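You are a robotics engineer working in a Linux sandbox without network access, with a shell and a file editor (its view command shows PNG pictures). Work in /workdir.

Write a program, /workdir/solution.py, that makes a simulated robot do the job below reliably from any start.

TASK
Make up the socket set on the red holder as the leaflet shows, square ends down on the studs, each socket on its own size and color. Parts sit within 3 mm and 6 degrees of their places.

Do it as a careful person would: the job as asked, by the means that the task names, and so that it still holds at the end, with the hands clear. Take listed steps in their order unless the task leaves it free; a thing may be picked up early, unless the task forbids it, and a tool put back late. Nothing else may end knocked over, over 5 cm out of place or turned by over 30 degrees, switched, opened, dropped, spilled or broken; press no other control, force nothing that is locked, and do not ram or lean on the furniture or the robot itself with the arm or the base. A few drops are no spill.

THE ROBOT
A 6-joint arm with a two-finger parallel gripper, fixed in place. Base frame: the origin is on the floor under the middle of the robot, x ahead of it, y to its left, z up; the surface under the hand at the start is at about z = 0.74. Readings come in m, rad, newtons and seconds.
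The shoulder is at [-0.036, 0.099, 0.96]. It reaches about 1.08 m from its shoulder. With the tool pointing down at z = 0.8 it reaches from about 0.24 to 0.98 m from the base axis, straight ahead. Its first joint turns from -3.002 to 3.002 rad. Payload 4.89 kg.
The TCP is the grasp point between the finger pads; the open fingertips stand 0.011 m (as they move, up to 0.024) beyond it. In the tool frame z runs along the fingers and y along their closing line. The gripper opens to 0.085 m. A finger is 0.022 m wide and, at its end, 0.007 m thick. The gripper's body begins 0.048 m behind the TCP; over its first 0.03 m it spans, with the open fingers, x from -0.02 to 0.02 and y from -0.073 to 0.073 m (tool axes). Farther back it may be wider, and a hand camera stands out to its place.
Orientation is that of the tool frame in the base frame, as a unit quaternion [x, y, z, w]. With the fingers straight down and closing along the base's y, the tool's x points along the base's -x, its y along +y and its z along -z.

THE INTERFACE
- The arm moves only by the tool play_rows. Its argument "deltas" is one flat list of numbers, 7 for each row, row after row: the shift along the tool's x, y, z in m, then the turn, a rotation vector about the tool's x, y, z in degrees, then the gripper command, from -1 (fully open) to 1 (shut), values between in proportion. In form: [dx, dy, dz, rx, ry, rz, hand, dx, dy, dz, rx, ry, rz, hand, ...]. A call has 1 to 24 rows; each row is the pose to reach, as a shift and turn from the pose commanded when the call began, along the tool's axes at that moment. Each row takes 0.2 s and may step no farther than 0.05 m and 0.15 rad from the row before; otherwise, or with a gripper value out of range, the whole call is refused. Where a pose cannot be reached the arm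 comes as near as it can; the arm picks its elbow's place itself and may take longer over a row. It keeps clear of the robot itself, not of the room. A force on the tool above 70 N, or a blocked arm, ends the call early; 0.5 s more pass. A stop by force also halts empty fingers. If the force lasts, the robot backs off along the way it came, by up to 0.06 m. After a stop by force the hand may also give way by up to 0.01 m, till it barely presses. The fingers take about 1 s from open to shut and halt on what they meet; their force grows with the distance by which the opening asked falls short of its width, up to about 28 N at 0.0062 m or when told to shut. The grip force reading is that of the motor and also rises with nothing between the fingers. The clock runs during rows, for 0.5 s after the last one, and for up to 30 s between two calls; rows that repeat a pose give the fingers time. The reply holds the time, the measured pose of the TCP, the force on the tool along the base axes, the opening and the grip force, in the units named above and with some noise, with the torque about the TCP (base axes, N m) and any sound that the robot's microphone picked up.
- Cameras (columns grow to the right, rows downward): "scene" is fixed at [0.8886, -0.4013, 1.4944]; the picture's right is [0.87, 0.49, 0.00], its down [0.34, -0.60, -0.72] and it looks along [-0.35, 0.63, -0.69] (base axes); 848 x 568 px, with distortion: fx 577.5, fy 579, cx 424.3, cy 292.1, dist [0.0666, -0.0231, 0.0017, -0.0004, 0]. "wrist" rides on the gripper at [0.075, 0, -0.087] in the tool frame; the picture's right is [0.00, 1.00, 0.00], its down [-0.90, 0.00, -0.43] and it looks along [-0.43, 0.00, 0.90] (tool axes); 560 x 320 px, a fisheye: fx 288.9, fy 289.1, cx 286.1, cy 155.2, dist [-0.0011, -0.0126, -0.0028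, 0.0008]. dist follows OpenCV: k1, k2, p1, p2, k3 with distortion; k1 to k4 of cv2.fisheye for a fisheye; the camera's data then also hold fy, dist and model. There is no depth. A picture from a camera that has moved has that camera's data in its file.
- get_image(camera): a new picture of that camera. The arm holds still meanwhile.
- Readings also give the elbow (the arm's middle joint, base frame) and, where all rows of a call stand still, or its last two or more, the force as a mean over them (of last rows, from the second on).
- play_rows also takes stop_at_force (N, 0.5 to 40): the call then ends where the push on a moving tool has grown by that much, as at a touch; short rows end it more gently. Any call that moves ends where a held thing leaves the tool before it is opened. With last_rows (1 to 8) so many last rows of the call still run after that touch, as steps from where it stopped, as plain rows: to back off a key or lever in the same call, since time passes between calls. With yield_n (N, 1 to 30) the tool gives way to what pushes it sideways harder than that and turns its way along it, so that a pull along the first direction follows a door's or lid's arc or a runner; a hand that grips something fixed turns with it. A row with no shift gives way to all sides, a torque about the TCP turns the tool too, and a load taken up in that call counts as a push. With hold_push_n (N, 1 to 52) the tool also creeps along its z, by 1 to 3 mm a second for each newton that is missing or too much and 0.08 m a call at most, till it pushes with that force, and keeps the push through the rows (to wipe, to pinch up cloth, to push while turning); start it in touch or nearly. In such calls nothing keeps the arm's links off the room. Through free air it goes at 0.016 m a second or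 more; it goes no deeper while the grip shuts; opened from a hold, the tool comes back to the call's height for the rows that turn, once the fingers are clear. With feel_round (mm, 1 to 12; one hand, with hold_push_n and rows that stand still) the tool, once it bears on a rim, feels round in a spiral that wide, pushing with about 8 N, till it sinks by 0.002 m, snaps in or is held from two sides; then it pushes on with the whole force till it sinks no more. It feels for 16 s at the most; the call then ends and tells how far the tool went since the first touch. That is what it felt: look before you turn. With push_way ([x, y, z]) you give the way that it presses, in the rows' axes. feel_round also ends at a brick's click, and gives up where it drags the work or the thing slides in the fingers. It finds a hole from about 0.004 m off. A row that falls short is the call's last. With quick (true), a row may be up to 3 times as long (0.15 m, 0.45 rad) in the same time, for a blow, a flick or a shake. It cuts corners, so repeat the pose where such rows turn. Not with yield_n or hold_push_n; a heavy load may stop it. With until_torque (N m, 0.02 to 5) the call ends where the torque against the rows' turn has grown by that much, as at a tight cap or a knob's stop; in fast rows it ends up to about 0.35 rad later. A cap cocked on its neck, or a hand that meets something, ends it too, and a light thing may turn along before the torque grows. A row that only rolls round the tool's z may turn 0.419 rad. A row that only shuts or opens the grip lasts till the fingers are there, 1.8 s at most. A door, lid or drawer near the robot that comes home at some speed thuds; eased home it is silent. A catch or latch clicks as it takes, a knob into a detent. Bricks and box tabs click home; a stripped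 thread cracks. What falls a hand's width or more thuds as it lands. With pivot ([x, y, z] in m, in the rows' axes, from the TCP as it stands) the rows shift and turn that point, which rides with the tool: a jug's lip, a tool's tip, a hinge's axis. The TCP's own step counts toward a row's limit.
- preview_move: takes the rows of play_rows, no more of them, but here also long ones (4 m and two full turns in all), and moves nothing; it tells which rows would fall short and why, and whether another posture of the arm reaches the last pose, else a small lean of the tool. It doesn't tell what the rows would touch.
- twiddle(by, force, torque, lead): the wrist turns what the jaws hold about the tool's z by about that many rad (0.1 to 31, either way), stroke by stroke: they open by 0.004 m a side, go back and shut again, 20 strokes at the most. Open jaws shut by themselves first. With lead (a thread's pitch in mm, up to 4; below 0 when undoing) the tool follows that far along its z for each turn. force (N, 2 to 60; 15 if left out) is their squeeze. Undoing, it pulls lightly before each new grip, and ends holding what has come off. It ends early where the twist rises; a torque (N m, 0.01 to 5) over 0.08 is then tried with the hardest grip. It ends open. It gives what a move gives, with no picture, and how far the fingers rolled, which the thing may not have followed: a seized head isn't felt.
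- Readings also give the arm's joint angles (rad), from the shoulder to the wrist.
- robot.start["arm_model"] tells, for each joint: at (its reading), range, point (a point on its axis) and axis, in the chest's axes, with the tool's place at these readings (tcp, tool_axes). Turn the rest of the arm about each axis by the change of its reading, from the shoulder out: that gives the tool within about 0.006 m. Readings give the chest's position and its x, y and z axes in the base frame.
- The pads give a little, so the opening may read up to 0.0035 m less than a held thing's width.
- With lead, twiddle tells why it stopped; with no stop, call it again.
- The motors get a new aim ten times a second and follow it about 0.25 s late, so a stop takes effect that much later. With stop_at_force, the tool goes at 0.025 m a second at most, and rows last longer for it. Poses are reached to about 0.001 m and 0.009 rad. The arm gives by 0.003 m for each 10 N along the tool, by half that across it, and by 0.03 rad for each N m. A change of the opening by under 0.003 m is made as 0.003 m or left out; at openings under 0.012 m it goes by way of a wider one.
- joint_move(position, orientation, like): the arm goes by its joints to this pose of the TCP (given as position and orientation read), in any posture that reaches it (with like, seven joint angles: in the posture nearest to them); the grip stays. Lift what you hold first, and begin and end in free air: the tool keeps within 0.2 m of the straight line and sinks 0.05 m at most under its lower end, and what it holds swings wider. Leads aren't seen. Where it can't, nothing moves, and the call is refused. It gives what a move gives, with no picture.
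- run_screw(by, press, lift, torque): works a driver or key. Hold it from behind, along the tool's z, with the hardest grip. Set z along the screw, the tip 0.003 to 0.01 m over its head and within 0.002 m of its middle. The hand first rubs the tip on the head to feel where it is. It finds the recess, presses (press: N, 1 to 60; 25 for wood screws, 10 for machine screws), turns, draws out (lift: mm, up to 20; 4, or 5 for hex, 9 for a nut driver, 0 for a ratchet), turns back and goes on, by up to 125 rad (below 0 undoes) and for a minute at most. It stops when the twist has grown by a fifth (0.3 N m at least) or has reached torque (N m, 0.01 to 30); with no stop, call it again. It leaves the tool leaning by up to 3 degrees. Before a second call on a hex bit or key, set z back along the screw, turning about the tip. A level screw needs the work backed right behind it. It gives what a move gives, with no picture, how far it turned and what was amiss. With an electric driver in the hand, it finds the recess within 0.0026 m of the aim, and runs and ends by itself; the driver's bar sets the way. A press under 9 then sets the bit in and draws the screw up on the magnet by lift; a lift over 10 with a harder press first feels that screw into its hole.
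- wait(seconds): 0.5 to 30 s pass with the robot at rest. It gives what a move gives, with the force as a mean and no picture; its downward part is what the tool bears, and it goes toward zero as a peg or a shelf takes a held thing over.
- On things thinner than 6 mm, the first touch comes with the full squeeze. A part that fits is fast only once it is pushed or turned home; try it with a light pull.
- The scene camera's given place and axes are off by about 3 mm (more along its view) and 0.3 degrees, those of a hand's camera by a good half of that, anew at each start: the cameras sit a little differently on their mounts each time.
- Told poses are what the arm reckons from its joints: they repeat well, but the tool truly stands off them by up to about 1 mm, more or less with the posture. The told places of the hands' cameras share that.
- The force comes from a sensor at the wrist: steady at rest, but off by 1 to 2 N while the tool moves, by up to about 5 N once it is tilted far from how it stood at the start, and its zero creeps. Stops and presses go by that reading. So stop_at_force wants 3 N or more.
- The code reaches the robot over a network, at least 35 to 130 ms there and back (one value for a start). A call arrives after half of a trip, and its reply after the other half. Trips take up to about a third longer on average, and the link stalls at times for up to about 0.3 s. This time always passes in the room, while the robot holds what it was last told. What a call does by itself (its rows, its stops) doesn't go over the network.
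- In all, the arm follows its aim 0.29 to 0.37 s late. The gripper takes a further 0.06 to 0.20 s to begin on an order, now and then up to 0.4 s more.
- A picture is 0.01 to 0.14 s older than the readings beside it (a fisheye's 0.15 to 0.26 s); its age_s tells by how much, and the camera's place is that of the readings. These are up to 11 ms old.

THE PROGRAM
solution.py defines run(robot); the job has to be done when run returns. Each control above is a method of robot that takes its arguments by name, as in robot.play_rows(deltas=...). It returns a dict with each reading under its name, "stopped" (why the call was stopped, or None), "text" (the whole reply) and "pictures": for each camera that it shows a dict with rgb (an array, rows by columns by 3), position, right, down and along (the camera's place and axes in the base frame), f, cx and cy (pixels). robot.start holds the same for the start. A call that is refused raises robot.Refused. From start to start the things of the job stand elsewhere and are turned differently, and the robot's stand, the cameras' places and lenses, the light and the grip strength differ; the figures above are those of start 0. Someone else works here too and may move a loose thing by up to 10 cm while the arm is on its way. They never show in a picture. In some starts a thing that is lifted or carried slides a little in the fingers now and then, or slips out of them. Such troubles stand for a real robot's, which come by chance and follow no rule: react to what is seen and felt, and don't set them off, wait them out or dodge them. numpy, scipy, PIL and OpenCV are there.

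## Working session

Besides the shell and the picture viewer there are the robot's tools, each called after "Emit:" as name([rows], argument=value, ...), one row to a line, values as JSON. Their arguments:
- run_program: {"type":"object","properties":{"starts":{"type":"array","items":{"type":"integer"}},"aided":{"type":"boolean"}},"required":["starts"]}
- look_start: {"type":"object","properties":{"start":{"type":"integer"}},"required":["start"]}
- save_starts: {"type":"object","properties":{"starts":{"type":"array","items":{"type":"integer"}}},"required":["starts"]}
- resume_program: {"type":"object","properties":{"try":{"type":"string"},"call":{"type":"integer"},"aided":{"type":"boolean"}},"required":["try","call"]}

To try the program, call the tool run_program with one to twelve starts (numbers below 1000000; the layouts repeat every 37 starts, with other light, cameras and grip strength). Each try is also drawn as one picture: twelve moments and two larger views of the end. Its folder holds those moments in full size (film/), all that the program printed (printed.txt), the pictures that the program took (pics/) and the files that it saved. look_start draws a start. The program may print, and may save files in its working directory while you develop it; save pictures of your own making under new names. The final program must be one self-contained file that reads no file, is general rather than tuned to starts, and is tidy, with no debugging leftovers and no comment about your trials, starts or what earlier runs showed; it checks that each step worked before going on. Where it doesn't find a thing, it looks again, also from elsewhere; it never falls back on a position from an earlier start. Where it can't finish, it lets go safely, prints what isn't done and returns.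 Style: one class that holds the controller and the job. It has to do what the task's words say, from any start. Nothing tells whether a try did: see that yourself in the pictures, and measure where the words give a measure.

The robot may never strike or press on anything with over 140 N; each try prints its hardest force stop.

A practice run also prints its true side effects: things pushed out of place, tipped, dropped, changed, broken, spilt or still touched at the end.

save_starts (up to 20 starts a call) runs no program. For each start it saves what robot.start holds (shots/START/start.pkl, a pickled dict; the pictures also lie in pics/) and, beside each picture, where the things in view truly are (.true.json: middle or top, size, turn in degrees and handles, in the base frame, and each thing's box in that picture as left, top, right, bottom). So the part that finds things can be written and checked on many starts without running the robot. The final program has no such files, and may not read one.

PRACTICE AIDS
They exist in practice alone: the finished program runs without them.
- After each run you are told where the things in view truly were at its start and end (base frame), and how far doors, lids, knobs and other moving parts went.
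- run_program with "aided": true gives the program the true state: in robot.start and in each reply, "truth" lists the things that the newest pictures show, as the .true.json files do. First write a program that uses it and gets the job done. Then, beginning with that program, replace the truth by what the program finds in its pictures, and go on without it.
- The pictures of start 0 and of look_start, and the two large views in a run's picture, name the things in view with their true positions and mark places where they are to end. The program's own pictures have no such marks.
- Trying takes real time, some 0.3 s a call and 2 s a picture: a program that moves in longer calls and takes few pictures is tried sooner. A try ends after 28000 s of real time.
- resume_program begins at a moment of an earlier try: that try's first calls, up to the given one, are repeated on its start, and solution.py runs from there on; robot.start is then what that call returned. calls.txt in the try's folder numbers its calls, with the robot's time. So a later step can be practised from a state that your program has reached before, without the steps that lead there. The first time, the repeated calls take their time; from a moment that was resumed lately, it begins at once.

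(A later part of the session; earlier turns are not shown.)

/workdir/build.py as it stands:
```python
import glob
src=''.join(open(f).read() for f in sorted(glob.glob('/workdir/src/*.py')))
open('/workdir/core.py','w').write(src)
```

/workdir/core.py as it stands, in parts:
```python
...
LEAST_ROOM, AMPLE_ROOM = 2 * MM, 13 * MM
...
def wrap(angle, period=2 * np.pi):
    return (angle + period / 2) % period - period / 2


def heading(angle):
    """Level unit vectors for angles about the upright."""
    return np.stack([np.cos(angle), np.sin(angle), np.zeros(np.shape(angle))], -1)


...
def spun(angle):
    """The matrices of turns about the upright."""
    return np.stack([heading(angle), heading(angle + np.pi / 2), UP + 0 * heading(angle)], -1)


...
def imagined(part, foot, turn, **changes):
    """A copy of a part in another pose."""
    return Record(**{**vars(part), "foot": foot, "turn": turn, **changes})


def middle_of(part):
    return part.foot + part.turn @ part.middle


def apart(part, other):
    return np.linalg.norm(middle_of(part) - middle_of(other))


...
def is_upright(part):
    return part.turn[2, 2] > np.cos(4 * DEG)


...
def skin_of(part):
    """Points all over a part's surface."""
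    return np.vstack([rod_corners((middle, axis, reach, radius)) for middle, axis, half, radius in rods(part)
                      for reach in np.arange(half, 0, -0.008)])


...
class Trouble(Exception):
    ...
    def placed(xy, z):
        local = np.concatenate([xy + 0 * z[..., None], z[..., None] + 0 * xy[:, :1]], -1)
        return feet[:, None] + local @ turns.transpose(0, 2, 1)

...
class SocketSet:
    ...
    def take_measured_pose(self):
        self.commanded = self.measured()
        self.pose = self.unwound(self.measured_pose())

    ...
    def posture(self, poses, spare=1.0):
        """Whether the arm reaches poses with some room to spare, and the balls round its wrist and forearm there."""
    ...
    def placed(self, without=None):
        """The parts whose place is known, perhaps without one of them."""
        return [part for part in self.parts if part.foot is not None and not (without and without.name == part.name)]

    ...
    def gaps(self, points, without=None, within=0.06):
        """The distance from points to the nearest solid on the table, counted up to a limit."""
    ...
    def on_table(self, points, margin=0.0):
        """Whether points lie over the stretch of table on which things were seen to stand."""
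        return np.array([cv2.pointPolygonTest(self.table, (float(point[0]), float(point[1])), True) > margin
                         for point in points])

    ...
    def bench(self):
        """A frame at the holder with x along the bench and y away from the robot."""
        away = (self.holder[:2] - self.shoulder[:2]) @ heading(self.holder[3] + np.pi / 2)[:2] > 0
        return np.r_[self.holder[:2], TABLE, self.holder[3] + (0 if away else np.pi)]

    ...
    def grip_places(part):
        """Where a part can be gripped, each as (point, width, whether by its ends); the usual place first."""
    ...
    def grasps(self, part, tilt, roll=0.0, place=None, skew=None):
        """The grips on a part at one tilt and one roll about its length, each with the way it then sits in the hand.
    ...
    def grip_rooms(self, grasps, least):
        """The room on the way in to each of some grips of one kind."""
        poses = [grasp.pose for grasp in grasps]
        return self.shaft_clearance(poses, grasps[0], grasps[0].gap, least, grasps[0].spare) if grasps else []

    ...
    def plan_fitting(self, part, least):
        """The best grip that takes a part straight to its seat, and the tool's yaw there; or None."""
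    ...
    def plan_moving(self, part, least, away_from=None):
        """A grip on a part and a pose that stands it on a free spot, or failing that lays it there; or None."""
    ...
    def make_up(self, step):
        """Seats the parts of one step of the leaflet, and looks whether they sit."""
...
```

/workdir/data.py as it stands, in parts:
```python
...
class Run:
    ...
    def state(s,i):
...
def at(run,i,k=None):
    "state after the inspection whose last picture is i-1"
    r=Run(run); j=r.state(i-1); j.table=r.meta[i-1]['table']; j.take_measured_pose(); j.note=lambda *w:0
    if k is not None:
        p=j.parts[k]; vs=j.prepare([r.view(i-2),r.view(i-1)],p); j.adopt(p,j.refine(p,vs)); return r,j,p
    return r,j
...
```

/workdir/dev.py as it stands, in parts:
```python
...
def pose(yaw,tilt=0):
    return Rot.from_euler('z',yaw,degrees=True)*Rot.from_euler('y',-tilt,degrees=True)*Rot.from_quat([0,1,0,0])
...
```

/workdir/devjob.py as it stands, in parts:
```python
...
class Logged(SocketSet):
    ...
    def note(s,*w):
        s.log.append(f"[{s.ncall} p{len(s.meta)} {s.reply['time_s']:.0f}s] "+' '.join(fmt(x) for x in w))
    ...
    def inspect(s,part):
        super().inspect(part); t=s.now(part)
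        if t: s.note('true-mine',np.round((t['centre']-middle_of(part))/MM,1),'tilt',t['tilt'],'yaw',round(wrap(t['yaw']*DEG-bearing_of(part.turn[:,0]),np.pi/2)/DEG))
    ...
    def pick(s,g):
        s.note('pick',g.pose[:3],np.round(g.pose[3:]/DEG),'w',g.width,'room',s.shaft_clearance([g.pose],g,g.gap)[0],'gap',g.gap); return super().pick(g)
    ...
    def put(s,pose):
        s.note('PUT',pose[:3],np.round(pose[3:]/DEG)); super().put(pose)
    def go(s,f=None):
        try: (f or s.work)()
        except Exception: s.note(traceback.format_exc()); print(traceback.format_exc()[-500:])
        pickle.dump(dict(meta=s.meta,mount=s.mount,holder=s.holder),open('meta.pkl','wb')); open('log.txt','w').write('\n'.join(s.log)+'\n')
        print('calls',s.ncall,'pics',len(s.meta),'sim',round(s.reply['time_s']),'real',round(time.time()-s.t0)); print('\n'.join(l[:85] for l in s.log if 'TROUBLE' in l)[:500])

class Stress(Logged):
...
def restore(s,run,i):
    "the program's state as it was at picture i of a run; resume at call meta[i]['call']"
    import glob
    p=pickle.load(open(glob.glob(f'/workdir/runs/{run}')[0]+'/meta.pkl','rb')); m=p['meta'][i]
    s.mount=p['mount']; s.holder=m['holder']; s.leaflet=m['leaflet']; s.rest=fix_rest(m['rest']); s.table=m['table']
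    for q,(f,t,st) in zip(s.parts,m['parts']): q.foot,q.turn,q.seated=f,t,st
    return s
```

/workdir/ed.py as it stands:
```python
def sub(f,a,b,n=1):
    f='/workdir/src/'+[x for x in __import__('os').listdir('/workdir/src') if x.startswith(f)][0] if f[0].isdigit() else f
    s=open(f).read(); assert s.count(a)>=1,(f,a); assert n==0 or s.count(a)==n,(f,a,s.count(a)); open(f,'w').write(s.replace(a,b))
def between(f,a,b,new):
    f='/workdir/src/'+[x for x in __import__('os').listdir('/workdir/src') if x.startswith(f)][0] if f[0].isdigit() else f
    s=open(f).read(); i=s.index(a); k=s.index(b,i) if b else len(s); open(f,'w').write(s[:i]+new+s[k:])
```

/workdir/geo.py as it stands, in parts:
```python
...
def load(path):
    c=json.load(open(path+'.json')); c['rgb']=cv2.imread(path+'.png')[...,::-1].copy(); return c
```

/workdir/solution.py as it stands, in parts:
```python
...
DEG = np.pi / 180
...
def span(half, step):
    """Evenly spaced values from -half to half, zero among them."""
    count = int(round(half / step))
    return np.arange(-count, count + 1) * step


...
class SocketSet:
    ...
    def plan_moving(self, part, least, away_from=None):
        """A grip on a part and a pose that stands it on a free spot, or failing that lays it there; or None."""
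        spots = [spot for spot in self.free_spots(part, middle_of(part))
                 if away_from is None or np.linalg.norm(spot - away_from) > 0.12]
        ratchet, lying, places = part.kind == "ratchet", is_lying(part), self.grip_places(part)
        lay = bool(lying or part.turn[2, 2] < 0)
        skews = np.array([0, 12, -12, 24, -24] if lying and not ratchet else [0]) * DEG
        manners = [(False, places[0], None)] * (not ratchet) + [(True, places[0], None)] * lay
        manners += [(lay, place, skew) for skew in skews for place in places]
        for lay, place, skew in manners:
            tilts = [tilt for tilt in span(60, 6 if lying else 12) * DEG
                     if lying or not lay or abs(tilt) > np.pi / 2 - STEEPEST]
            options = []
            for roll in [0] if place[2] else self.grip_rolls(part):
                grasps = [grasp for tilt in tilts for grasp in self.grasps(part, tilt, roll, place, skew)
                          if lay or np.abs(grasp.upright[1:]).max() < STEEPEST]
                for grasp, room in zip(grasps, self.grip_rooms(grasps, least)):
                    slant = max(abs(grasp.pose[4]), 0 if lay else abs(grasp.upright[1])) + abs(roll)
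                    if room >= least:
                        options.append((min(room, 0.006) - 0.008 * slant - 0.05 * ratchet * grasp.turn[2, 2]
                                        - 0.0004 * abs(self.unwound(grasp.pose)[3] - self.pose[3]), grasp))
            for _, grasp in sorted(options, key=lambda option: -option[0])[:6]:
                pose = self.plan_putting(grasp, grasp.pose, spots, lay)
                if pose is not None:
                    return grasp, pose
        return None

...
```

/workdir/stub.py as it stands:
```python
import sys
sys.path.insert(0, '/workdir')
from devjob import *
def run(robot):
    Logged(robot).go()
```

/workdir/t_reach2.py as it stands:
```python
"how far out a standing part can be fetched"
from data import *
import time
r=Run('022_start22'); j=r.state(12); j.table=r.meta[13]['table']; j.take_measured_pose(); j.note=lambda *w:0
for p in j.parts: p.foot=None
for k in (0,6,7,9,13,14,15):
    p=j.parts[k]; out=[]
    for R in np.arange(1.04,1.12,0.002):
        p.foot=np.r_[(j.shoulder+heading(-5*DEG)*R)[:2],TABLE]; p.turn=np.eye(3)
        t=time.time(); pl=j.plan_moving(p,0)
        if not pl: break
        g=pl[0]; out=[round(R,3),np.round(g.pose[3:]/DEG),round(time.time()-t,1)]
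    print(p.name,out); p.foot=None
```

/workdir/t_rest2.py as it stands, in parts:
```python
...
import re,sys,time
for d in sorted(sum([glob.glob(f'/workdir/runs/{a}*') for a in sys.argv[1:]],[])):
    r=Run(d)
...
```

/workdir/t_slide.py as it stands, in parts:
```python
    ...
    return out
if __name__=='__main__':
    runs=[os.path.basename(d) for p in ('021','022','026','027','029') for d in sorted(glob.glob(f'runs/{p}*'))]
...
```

```bash
cd /workdir && python - <<'EOF'
from ed import *
sub('70','''span(60, 6 if lying else 12) * DEG''','''span(60, 12 if skew is None and not lying else 6) * DEG''')
EOF
python build.py; python t_reach2.py; python - <<'EOF'
import numpy as np
print(np.hypot(1.134-0.06,0.133))
EOF
cp stub.py solution.py
```

```text
red deep socket [np.float64(1.094), array([ 0., 60.,  0.]), 3.1]
white deep socket [np.float64(1.092), array([ 0., 60.,  0.]), 3.4]
white short socket [np.float64(1.084), array([ 0., 54.,  0.]), 0.8]
blue short socket [np.float64(1.086), array([ 0., 54.,  0.]), 1.6]
red short socket [np.float64(1.086), array([-5., 54.,  0.]), 0.5]
adapter [np.float64(1.082), array([-175.,  -54.,    0.]), 0.6]
extension [np.float64(1.092), array([ 0., 60.,  0.]), 4.2]
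1.0822037700913816
```

Emit:
run_program(starts=[28], aided=true)

```text
start 28: the program ran to its end; ended at 1137 s after 455 calls; force stops 0; side effects: none; picture: runs/036_start28/film.png
truly, at the start (base frame, m): socket holder middle [0.737, 0.127, 0.759], turned -44.0 degrees; red banded socket middle [0.47, 0.309, 0.759], turned -67.0 degrees; red banded deep socket middle [0.755, -0.161, 0.779], turned 91.0 degrees; orange banded socket middle [0.582, -0.014, 0.759], turned 59.0 degrees; orange banded deep socket middle [1.023, -0.027, 0.779], turned 72.0 degrees; yellow banded socket middle [0.554, 0.503, 0.759], turned -164.0 degrees; yellow banded deep socket middle [0.773, -0.099, 0.779], turned 61.0 degrees; green banded socket middle [0.699, 0.515, 0.759], turned 49.0 degrees; green banded deep socket middle [0.437, 0.214, 0.779], turned -94.0 degrees; blue banded socket middle [1.075, 0.12, 0.759], turned 60.0 degrees; blue banded deep socket middle [0.49, 0.256, 0.779], turned 118.0 degrees; purple banded socket middle [0.85, -0.092, 0.759], turned 132.0 degrees; purple banded deep socket middle [0.66, 0.379, 0.779], turned -115.0 degrees; white banded socket middle [0.924, -0.06, 0.759], turned -115.0 degrees; white banded deep socket middle [0.435, 0.419, 0.779], turned -39.0 degrees; square drive adapter middle [0.407, 0.315, 0.759], turned 74.0 degrees
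truly, at the end (base frame, m): socket holder middle [0.737, 0.128, 0.759], turned -44.0 degrees; red banded socket middle [0.623, 0.228, 0.771], turned -131.0 degrees; red banded deep socket middle [0.673, 0.279, 0.791], turned 49.0 degrees; orange banded socket middle [0.65, 0.201, 0.771], turned 49.0 degrees; orange banded deep socket middle [0.7, 0.253, 0.791], turned -131.0 degrees; yellow banded socket middle [0.678, 0.174, 0.771], turned -131.0 degrees; yellow banded deep socket middle [0.728, 0.226, 0.791], turned 139.0 degrees; green banded socket middle [0.708, 0.146, 0.771], turned 49.0 degrees; green banded deep socket middle [0.758, 0.197, 0.791], turned -41.0 degrees; blue banded socket middle [0.739, 0.115, 0.771], turned 139.0 degrees; blue banded deep socket middle [0.789, 0.167, 0.791], turned 139.0 degrees; purple banded socket middle [0.772, 0.083, 0.771], turned 139.0 degrees; purple banded deep socket middle [0.822, 0.135, 0.791], turned -132.0 degrees; white banded socket middle [0.808, 0.048, 0.771], turned -42.0 degrees; white banded deep socket middle [0.858, 0.1, 0.791], turned -41.0 degrees; square drive adapter middle [0.845, 0.012, 0.771], turned 49.0 degrees
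The socket set is made up.
calls 455 pics 87 sim 1137 real 892
[291 p52 755s] TROUBLE the fingers shut to 0.0 mm on the yellow short socket
[297 p54 765s] TROUBLE the yellow short socket is no longer where it was
```

```bash
cd /workdir && awk '$2>545 && $2<680' runs/034_start28/calls.txt | grep -n image | tr '\n' ';' | cut -c1-900; python - <<'EOF'
import pickle
m=pickle.load(open('/workdir/runs/036_start28/meta.pkl','rb'))['meta']
print([(i,x['stage']) for i,x in enumerate(m) if 'blue short' in x['stage']])
EOF
```

```text
5:222 556.7 s get_image;7:224 560.5 s get_image;16:233 579.7 s get_image;18:235 582.8 s get_image;22:239 588.6 s get_image;24:241 590.4 s get_image;26:243 594.0 s get_image;28:245 596.6 s get_image;30:247 605.6 s get_image;32:249 609.1 s get_image;34:251 615.7 s get_image;36:253 619.4 s get_image;40:257 628.8 s get_image;42:259 631.5 s get_image;46:263 645.1 s get_image;48:265 648.9 s get_image;55:272 668.6 s get_image;
[(42, 'blue short socket'), (43, 'blue short socket'), (44, 'blue short socket'), (45, 'blue short socket'), (46, 'blue short socket')]
```

```bash
cd /workdir && cat > solution.py <<'EOF'
import sys,pickle
sys.path.insert(0, '/workdir')
from devjob import *
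def run(robot):
    s=Logged(robot); restore(s,'036_start28',42); part=s.parts[9]; print(part.name); part.foot=np.r_[1.134,0.133,part.foot[2]]
    s.go(lambda:s.make_up([part])); print('\n'.join(l[:130] for l in s.log[:24]))
EOF
```

```text
(no output)
```

Emit:
resume_program(try="034_start28", call=249, aided=true)

```text
start 28: the program ran to its end; ended at 803 s after 72 calls; force stops 0; side effects: none; picture: runs/037_start28/film.png
truly, at the start (base frame, m): socket holder middle [0.737, 0.127, 0.759], turned -44.0 degrees; red banded socket middle [0.47, 0.309, 0.759], turned -67.0 degrees; red banded deep socket middle [0.755, -0.161, 0.779], turned 91.0 degrees; orange banded socket middle [0.582, -0.014, 0.759], turned 59.0 degrees; orange banded deep socket middle [1.023, -0.027, 0.779], turned 72.0 degrees; yellow banded socket middle [0.554, 0.503, 0.759], turned -164.0 degrees; yellow banded deep socket middle [0.773, -0.099, 0.779], turned 61.0 degrees; green banded socket middle [0.699, 0.515, 0.759], turned 49.0 degrees; green banded deep socket middle [0.437, 0.214, 0.779], turned -94.0 degrees; blue banded socket middle [1.075, 0.12, 0.759], turned 60.0 degrees; blue banded deep socket middle [0.49, 0.256, 0.779], turned 118.0 degrees; purple banded socket middle [0.85, -0.092, 0.759], turned 132.0 degrees; purple banded deep socket middle [0.66, 0.379, 0.779], turned -115.0 degrees; white banded socket middle [0.924, -0.06, 0.759], turned -115.0 degrees; white banded deep socket middle [0.435, 0.419, 0.779], turned -39.0 degrees; square drive adapter middle [0.407, 0.315, 0.759], turned 74.0 degrees
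truly, at the end (base frame, m): socket holder middle [0.737, 0.128, 0.759], turned -44.0 degrees; red banded socket middle [0.47, 0.309, 0.759], turned -67.0 degrees; red banded deep socket middle [0.673, 0.279, 0.791], turned 48.0 degrees; orange banded socket middle [0.582, -0.014, 0.759], turned 59.0 degrees; orange banded deep socket middle [0.7, 0.253, 0.791], turned -132.0 degrees; yellow banded socket middle [0.554, 0.503, 0.759], turned -164.0 degrees; yellow banded deep socket middle [0.728, 0.226, 0.791], turned 139.0 degrees; green banded socket middle [0.699, 0.515, 0.759], turned 49.0 degrees; green banded deep socket middle [0.758, 0.197, 0.791], turned -41.0 degrees; blue banded socket middle [1.134, 0.133, 0.759], turned 67.0 degrees; blue banded deep socket middle [0.789, 0.167, 0.791], turned 139.0 degrees; purple banded deep socket middle [0.822, 0.135, 0.791], turned -41.0 degrees; square drive adapter middle [0.407, 0.315, 0.759], turned 74.0 degrees; short extension middle [0.9, -0.216, 0.778], turned 138.0 degrees; half inch ratchet middle [0.604, 0.056, 0.762], turned -47.0 degrees; leaflet middle [0.936, 0.373, 0.873], turned -50.0 degrees
blue short socket
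calls 72 pics 24 sim 803 real 185
[4 p2 615s] TROUBLE there is no room to grip the blue short socket
[10 p4 632s] TROUBLE there is no room to grip the blue short socket
[16 p6 648s] TROUBLE there is no room to grip the blue short socket
[22 p8 663s] TROUBLE there is no room to grip the blue short socket
[28 p10 680s] TROUBLE there is no room to grip the blue short socket
[34 p12 696s] TROUBLE there is no room to grip the blue short socket
[40 p14 712s] TROUBLE there is no room to grip the blue short socket
[46 p16 729s] TROUBLE 
[0 p0 609s] -- blue short socket
[4 p2 615s] inspect 0.8502 [-0.525 0.573 0.]
[4 p2 615s] true-mine [0.5 -0.6 0.] tilt 0 yaw -28
[4 p2 615s] TROUBLE there is no room to grip the blue short socket
[6 p2 627s] -- blue short socket
[10 p4 632s] inspect 0.8456 [-0.131 0.313 0.]
[10 p4 632s] true-mine [0.7 -0.9 0.] tilt 0 yaw -28
[10 p4 632s] TROUBLE there is no room to grip the blue short socket
[12 p4 642s] -- blue short socket
[16 p6 648s] inspect 0.8576 [0.1 -0.59 0.]
[16 p6 648s] true-mine [0.6 -0.3 0.] tilt 0 yaw -32
[16 p6 648s] TROUBLE there is no room to grip the blue short socket
[18 p6 657s] -- blue short socket
[22 p8 663s] inspect 0.8397 [-0.263 0.313 0.]
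[22 p8 663s] true-mine [0.8 -0.6 0.] tilt 0 yaw -29
[22 p8 663s] TROUBLE there is no room to grip the blue short socket
[24 p8 674s] -- blue short socket
[28 p10 680s] inspect 0.8446 [0.732 -0.365 0.]
[28 p10 680s] true-mine [0.1 -0.2 0.] tilt 0 yaw 0
[28 p10 680s] TROUBLE there is no room to grip the blue short socket
[30 p10 690s] -- blue short socket
[34 p12 696s] inspect 0.8426 [-0.769 0.12 0.]
[34 p12 696s] true-mine [0.9 -0.4 0.] tilt 0 yaw -29
[34 p12 696s] TROUBLE there is no room to grip the blue short socket
```

```bash
cd /workdir && cat > t_x.py <<'EOF'
from data import *
r,j=at('037_start28',2); p=j.parts[9]; print(p.foot,j.leaflet,j.shoulder)
place=j.grip_places(p)[0]
for place in j.grip_places(p):
  for tilt in np.array([-60,-54,-48,48,54,60])*DEG:
    G=j.grasps(p,tilt,0,place,0.0); P=np.array([g.pose for g in G]); ok=j.posture(P,0.2).reached
    if ok.any():
        rooms=j.grip_rooms(G,-0.003); print(place[0][2].round(3),round(tilt/DEG),[(round(wrap(P[i,3])/DEG),round(rooms[i]*1000,1)) for i in np.flatnonzero(ok)])
        i=np.flatnonzero(ok)[0]; w=j.posture(P[i]).balls; print('   wrist gaps',(j.gaps(w[:,:3],p,0.1)-0.05).round(3))
EOF
python t_x.py
```

```text
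[1.134 0.133 0.74 ] [0.862 0.318 0.74  5.446] [0.06 0.   0.96]
0.767 -60 [(-165, np.float64(-53.7)), (-160, np.float64(-37.6))]
   wrist gaps [ 0.04   0.031  0.038 -0.017 -0.046 -0.045 -0.003  0.025  0.016  0.032  0.034  0.044]
0.767 -54 [(-165, np.float64(-58.1)), (-160, np.float64(-43.5))]
   wrist gaps [ 0.05   0.05   0.05   0.009 -0.038 -0.05   0.011  0.05   0.042  0.049  0.05   0.05 ]
0.767 54 [(0, np.float64(-50.8)), (5, np.float64(-56.8)), (10, np.float64(-66.6)), (15, np.float64(-58.1)), (20, np.float64(-43.5))]
   wrist gaps [ 0.05   0.05   0.05   0.009 -0.032 -0.043 -0.036  0.032  0.022  0.021  0.044  0.05 ]
0.767 60 [(0, np.float64(-54.4)), (5, np.float64(-62.3)), (10, np.float64(-72.0)), (15, np.float64(-53.7)), (20, np.float64(-37.6))]
   wrist gaps [ 0.039  0.03   0.036 -0.016 -0.036 -0.046 -0.042  0.005 -0.003 -0.002  0.021  0.043]
0.747 -60 [(-165, np.float64(-53.7))]
   wrist gaps [ 0.034  0.021  0.026 -0.025 -0.046 -0.045 -0.014  0.015  0.004  0.019  0.022  0.03 ]
0.747 -54 [(-165, np.float64(-58.1))]
   wrist gaps [ 0.05   0.047  0.05  -0.003 -0.047 -0.05   0.009  0.04   0.031  0.041  0.041  0.05 ]
0.747 54 [(5, np.float64(-59.7)), (10, np.float64(-66.6)), (15, np.float64(-58.1))]
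   wrist gaps [ 0.049  0.042  0.049 -0.007 -0.052 -0.049 -0.024  0.028  0.015  0.018  0.033  0.05 ]
0.747 60 [(0, np.float64(-54.4)), (5, np.float64(-62.3)), (10, np.float64(-72.0)), (15, np.float64(-53.7))]
   wrist gaps [ 0.033  0.019  0.024 -0.024 -0.036 -0.046 -0.042 -0.005 -0.016 -0.013  0.007  0.029]
0.759 -60 [(-165, np.float64(-53.7)), (-160, np.float64(-37.6))]
   wrist gaps [ 0.036  0.025  0.03  -0.023 -0.046 -0.045 -0.01   0.019  0.009  0.024  0.026  0.035]
0.759 -54 [(-165, np.float64(-58.1))]
   wrist gaps [ 0.05   0.05   0.05   0.002 -0.045 -0.05   0.01   0.044  0.035  0.044  0.046  0.05 ]
0.759 54 [(5, np.float64(-56.8)), (10, np.float64(-66.6)), (15, np.float64(-58.1))]
   wrist gaps [ 0.05   0.046  0.05  -0.002 -0.047 -0.049 -0.024  0.032  0.02   0.022  0.039  0.05 ]
0.759 60 [(0, np.float64(-54.4)), (5, np.float64(-62.3)), (10, np.float64(-72.0)), (15, np.float64(-53.7)), (20, np.float64(-37.6))]
   wrist gaps [ 0.035  0.023  0.028 -0.022 -0.036 -0.046 -0.042 -0.001 -0.011 -0.009  0.012  0.034]
0.771 -60 [(-165, np.float64(-53.7)), (-160, np.float64(-37.6))]
   wrist gaps [ 0.042  0.035  0.042 -0.014 -0.046 -0.045 -0.001  0.028  0.02   0.036  0.037  0.048]
0.771 -54 [(-165, np.float64(-58.1)), (-160, np.float64(-43.5))]
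   wrist gaps [ 0.05   0.05   0.05   0.012 -0.034 -0.05   0.012  0.05   0.045  0.05   0.05   0.05 ]
0.771 54 [(0, np.float64(-50.8)), (5, np.float64(-56.8)), (10, np.float64(-66.6)), (15, np.float64(-58.1)), (20, np.float64(-43.5))]
   wrist gaps [ 0.05   0.05   0.05   0.012 -0.029 -0.043 -0.033  0.035  0.025  0.025  0.048  0.05 ]
0.771 60 [(0, np.float64(-54.4)), (5, np.float64(-62.3)), (10, np.float64(-71.7)), (15, np.float64(-53.7)), (20, np.float64(-37.6))]
   wrist gaps [ 0.041  0.033  0.04  -0.013 -0.036 -0.046 -0.042  0.009  0.001  0.001  0.025  0.047]
```

```bash
cd /workdir && python - <<'EOF'
import pickle
m=pickle.load(open('/workdir/runs/036_start28/meta.pkl','rb'))['meta']
print([(i,x['call'],x['stage']) for i,x in enumerate(m)][10:15])
EOF
cat > solution.py <<'EOF'
import sys,pickle
sys.path.insert(0, '/workdir')
from devjob import *
def run(robot):
    s=Logged(robot); restore(s,'036_start28',12)
    def f():
        todo=((1,1.09,-4),(7,1.081,-15),(14,1.078,-10))
        for k,R,b in todo:
            p=s.parts[k]; s.inspect(p)
            far=imagined(p,np.r_[(s.shoulder+heading(b*DEG)*R)[:2],p.foot[2]],p.turn)
            keep={q.name:q.foot for q in s.parts}
            G=[g for tilt in (54,60) for g in s.grasps(far,tilt*DEG,0,None,0.0)]; rooms=s.grip_rooms(G,-0.1); g0=G[int(np.argmax(rooms))]
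            H=s.grasps(p,g0.pose[4],0,None,0.0); hr=s.grip_rooms(H,-0.1); g=H[int(np.argmax(hr))]; s.note('far',p.name,max(rooms),max(hr))
            if min(max(rooms),max(hr))<0.002: continue
            s.pick(g); s.put(g0.pose)
        s.note('=====')
        s.make_up([s.parts[k] for k,_,_ in todo])
    s.go(f); print('\n'.join(l[:130] for l in s.log if not any(w in l for w in ('press','border','caught'))))
EOF
```

```text
[(10, 22, 'start'), (11, 24, 'start'), (12, 26, 'red deep socket'), (13, 28, 'red deep socket'), (14, 36, 'red deep socket')]
```

Emit:
resume_program(try="036_start28", call=26, aided=true)

```text
start 28: the program ran to its end; ended at 392 s after 122 calls; force stops 0; side effects: none; picture: runs/038_start28/film.png
truly, at the start (base frame, m): socket holder middle [0.737, 0.127, 0.759], turned -44.0 degrees; red banded socket middle [0.47, 0.309, 0.759], turned -67.0 degrees; red banded deep socket middle [0.755, -0.161, 0.779], turned 91.0 degrees; orange banded socket middle [0.582, -0.014, 0.759], turned 59.0 degrees; orange banded deep socket middle [1.023, -0.027, 0.779], turned 72.0 degrees; yellow banded socket middle [0.554, 0.503, 0.759], turned -164.0 degrees; yellow banded deep socket middle [0.773, -0.099, 0.779], turned 61.0 degrees; green banded socket middle [0.699, 0.515, 0.759], turned 49.0 degrees; green banded deep socket middle [0.437, 0.214, 0.779], turned -94.0 degrees; blue banded socket middle [1.075, 0.12, 0.759], turned 60.0 degrees; blue banded deep socket middle [0.49, 0.256, 0.779], turned 118.0 degrees; purple banded socket middle [0.85, -0.092, 0.759], turned 132.0 degrees; purple banded deep socket middle [0.66, 0.379, 0.779], turned -115.0 degrees; white banded socket middle [0.924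, -0.06, 0.759], turned -115.0 degrees; white banded deep socket middle [0.435, 0.419, 0.779], turned -39.0 degrees; square drive adapter middle [0.407, 0.315, 0.759], turned 74.0 degrees
truly, at the end (base frame, m): socket holder middle [0.737, 0.127, 0.759], turned -44.0 degrees; red banded socket middle [0.47, 0.309, 0.759], turned -67.0 degrees; red banded deep socket middle [0.755, -0.161, 0.779], turned 91.0 degrees; orange banded socket middle [0.582, -0.014, 0.759], turned 59.0 degrees; orange banded deep socket middle [0.7, 0.253, 0.791], turned 139.0 degrees; yellow banded socket middle [0.554, 0.503, 0.759], turned -164.0 degrees; yellow banded deep socket middle [0.773, -0.099, 0.779], turned 61.0 degrees; green banded socket middle [0.699, 0.515, 0.759], turned 49.0 degrees; green banded deep socket middle [0.437, 0.214, 0.779], turned -94.0 degrees; blue banded socket middle [1.075, 0.12, 0.759], turned 60.0 degrees; blue banded deep socket middle [0.49, 0.256, 0.779], turned 118.0 degrees; purple banded socket middle [0.85, -0.092, 0.759], turned 132.0 degrees; purple banded deep socket middle [0.66, 0.379, 0.779], turned -115.0 degrees; white banded socket middle [0.807, 0.048, 0.771], turned -131.0 degrees; white banded deep socket middle [0.435, 0.419, 0.779], turned -39.0 degrees; square drive adapter middle [0.845, 0.012, 0.771], turned 49.0 degrees
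cket
[4 p2 100s] inspect 0.8981 [-0.05 0.121 0.]
[4 p2 100s] true-mine [0.5 -1. 0.] tilt 0 yaw 0
[4 p2 100s] far orange deep socket -0.008686 0.02093
[8 p4 106s] inspect 0.7874 [-0.799 0.766 0.]
[8 p4 106s] true-mine [0.4 -1.2 0.] tilt 0 yaw -30
[8 p4 106s] far white short socket 0.004404 0.004747
[8 p4 106s] pick [0.91 -0.068 0.779] [35. 54. 0.] w 0.0372 room 0.004747 gap 0.0025
[11 p4 115s] grip white short socket 0.0367
[12 p4 117s] PUT [1.088 -0.278 0.779] [-5. 54. 0.]
[15 p4 126s] STOP stopped in row 15: the force on the tool changed by as much as was asked; the commanded pose now lies on the row
[24 p6 148s] inspect 0.7994 [0.601 -0.805 0.]
[24 p6 148s] true-mine [0.1 -0.9 0.] tilt 0 yaw -16
[24 p6 148s] far adapter -0.005564 -0.005564
[24 p6 148s] =====
[24 p6 148s] -- orange deep socket
[28 p8 157s] inspect 0.9131 [-0.219 0.394 0.]
[28 p8 157s] true-mine [0.7 -1.4 0.] tilt 0 yaw 0
[28 p8 157s] pick [1.021 -0.026 0.804] [-163. -16. 0.] w 0.0236 room 0.04 gap 0.005
[34 p8 177s] grip orange deep socket 0.0232
[38 p9 188s] held true-mine [-0.3 0.4 0.4] tilt 1
[46 p9 207s] -- white short socket
[50 p11 216s] inspect 0.8532 [0.058 1.328 0.]
[50 p11 216s] true-mine [0.4 -0.5 0.] tilt 0 yaw 4
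[50 p11 216s] TROUBLE there is no room to grip the white short socket
[52 p11 220s] -- white short socket
[56 p13 225s] inspect 0.8575 [-0.74 -0.255 0.]
[56 p13 225s] true-mine [1.2 -0.2 0.] tilt 0 yaw 30
[56 p13 225s] pick [1.088 -0.279 0.779] [-180. -54. 0.] w 0.0372 room -1 gap 0.0025
[62 p13 247s] grip white short socket 0.0367
[63 p13 249s] PUT [0.828 -0.192 0.779] [-120. -54. 0.]
[66 p13 257s] STOP stopped in row 14: the force on the tool changed by as much as was asked; the commanded pose now lies on the ro
[69 p13 266s] -- white short socket
[73 p15 273s] inspect 0.8037 [-0.098 1.934 0.]
[73 p15 273s] true-mine [0.1 -0.6 0.] tilt 0 yaw 30
[73 p15 273s] pick [0.837 -0.176 0.779] [-39. 0. 0.] w 0.0372 room 0.01935 gap 0.005
[76 p15 281s] grip white short socket 0.0367
[80 p16 292s] held true-mine [1. -0.4 0.] tilt 0
[93 p16 325s] -- adapter
[97 p18 333s] inspect 0.7899 [0.032 0.036 0.]
[97 p18 333s] true-mine [0.1 -0.9 0.] tilt 0 yaw -16
[97 p18 333s] pick [0.407 0.316 0.772] [0. 0. 0.] w 0.023 room 0.01069 gap 0.005
[100 p18 342s] grip adapter 0.0227
[105 p19 355s] held true-mine [0.2 -0. -0.2] tilt 0
[122 p21 392s] seated? orange deep socket 1 0.854 0.854
[122 p21 392s] seated? white short socket -1 0.8655 0.8655
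[122 p21 392s] seated? adapter 2 0.6987 0.6987
```

```bash
cd /workdir && cat > t_moved.py <<'EOF'
"planner only: the next part displaced by 4-10 cm at random; is there still a plan?"
from data import *
import sys,time
from multiprocessing import Pool
def plan(j,part):
    for least in (LEAST_ROOM,0,-0.003):
        if j.plan_fitting(part,least): return f'fit{least}'
        if j.plan_moving(part,least): return f'move{least}'
        if least==LEAST_ROOM:
            for o in sorted(j.placed(part),key=lambda o:apart(o,part)):
                if not(o.seated or o.kind=='ratchet') and apart(o,part)<0.09 and j.plan_moving(o,least,middle_of(part)): return 'other'
    return 'NONE'
def one(run):
    r=Run(run); out=[]; seen=set(); rng=np.random.default_rng(int(run.split('start')[1])+int(sys.argv[1]))
    for i,m in enumerate(r.meta):
        names=[p.name for p in r.j.parts]
        if m['stage'] not in names or m['stage'] in seen: continue
        seen.add(m['stage']); j=r.state(i); j.table=m['table']; j.note=lambda *w:0; j.take_measured_pose(); k=names.index(m['stage']); p=j.parts[k]
        if p.kind=='ratchet' or p.foot is None or not is_upright(p): continue
        f0=p.foot.copy()
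        for _ in range(int(sys.argv[2])):
            for _ in range(30):
                p.foot=f0+heading(rng.uniform(0,7))*rng.uniform(0.04,0.1)
                if j.gaps(skin_of(p),p).min()>0.008 and j.on_table([p.foot],-0.06)[0]: break
            else: continue
            t=time.time(); res=plan(j,p); out.append((run,i,k,p.foot.copy(),res,np.linalg.norm((p.foot-j.shoulder)[:2]),(p.foot-j.bench()[:3])@spun(j.bench()[3]),time.time()-t))
    return out
if __name__=='__main__':
    runs={}
    for d in sorted(sum([glob.glob(f'runs/{a}*') for a in ('029','027','026','021','022','036')],[]),key=lambda d:d[5:8] in('021','022')): runs[int(d.split('start')[1])%37]=os.path.basename(d)
    res=sum(Pool(2).map(one,list(runs.values()),1),[]); pickle.dump(res,open('v/moved.pkl','wb'))
    import collections; print(len(runs),collections.Counter(x[4] for x in res),'max time',max(x[7] for x in res))
    for x in res:
        if x[4] in('NONE','fit-0.003','move-0.003'): print(x[0],x[1],x[2],x[3][:2],x[4],round(x[5],3),x[6][:2])
EOF
time timeout 570 python t_moved.py 0 3
```

```text
27 Counter({'fit0.002': 1262, 'move0.002': 34}) max time 4.115068674087524
real	6m45.981s
user	12m58.085s
sys	0m4.493s
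```

```bash
cd /workdir && cat > solution.py <<'EOF'
import sys
sys.path.insert(0, '/workdir')
from devjob import *
def run(robot):
    s=Stress(robot); s.share=0.25; s.lo=0.05; s.seed=7; s.go()
EOF
```

```text
(no output)
```

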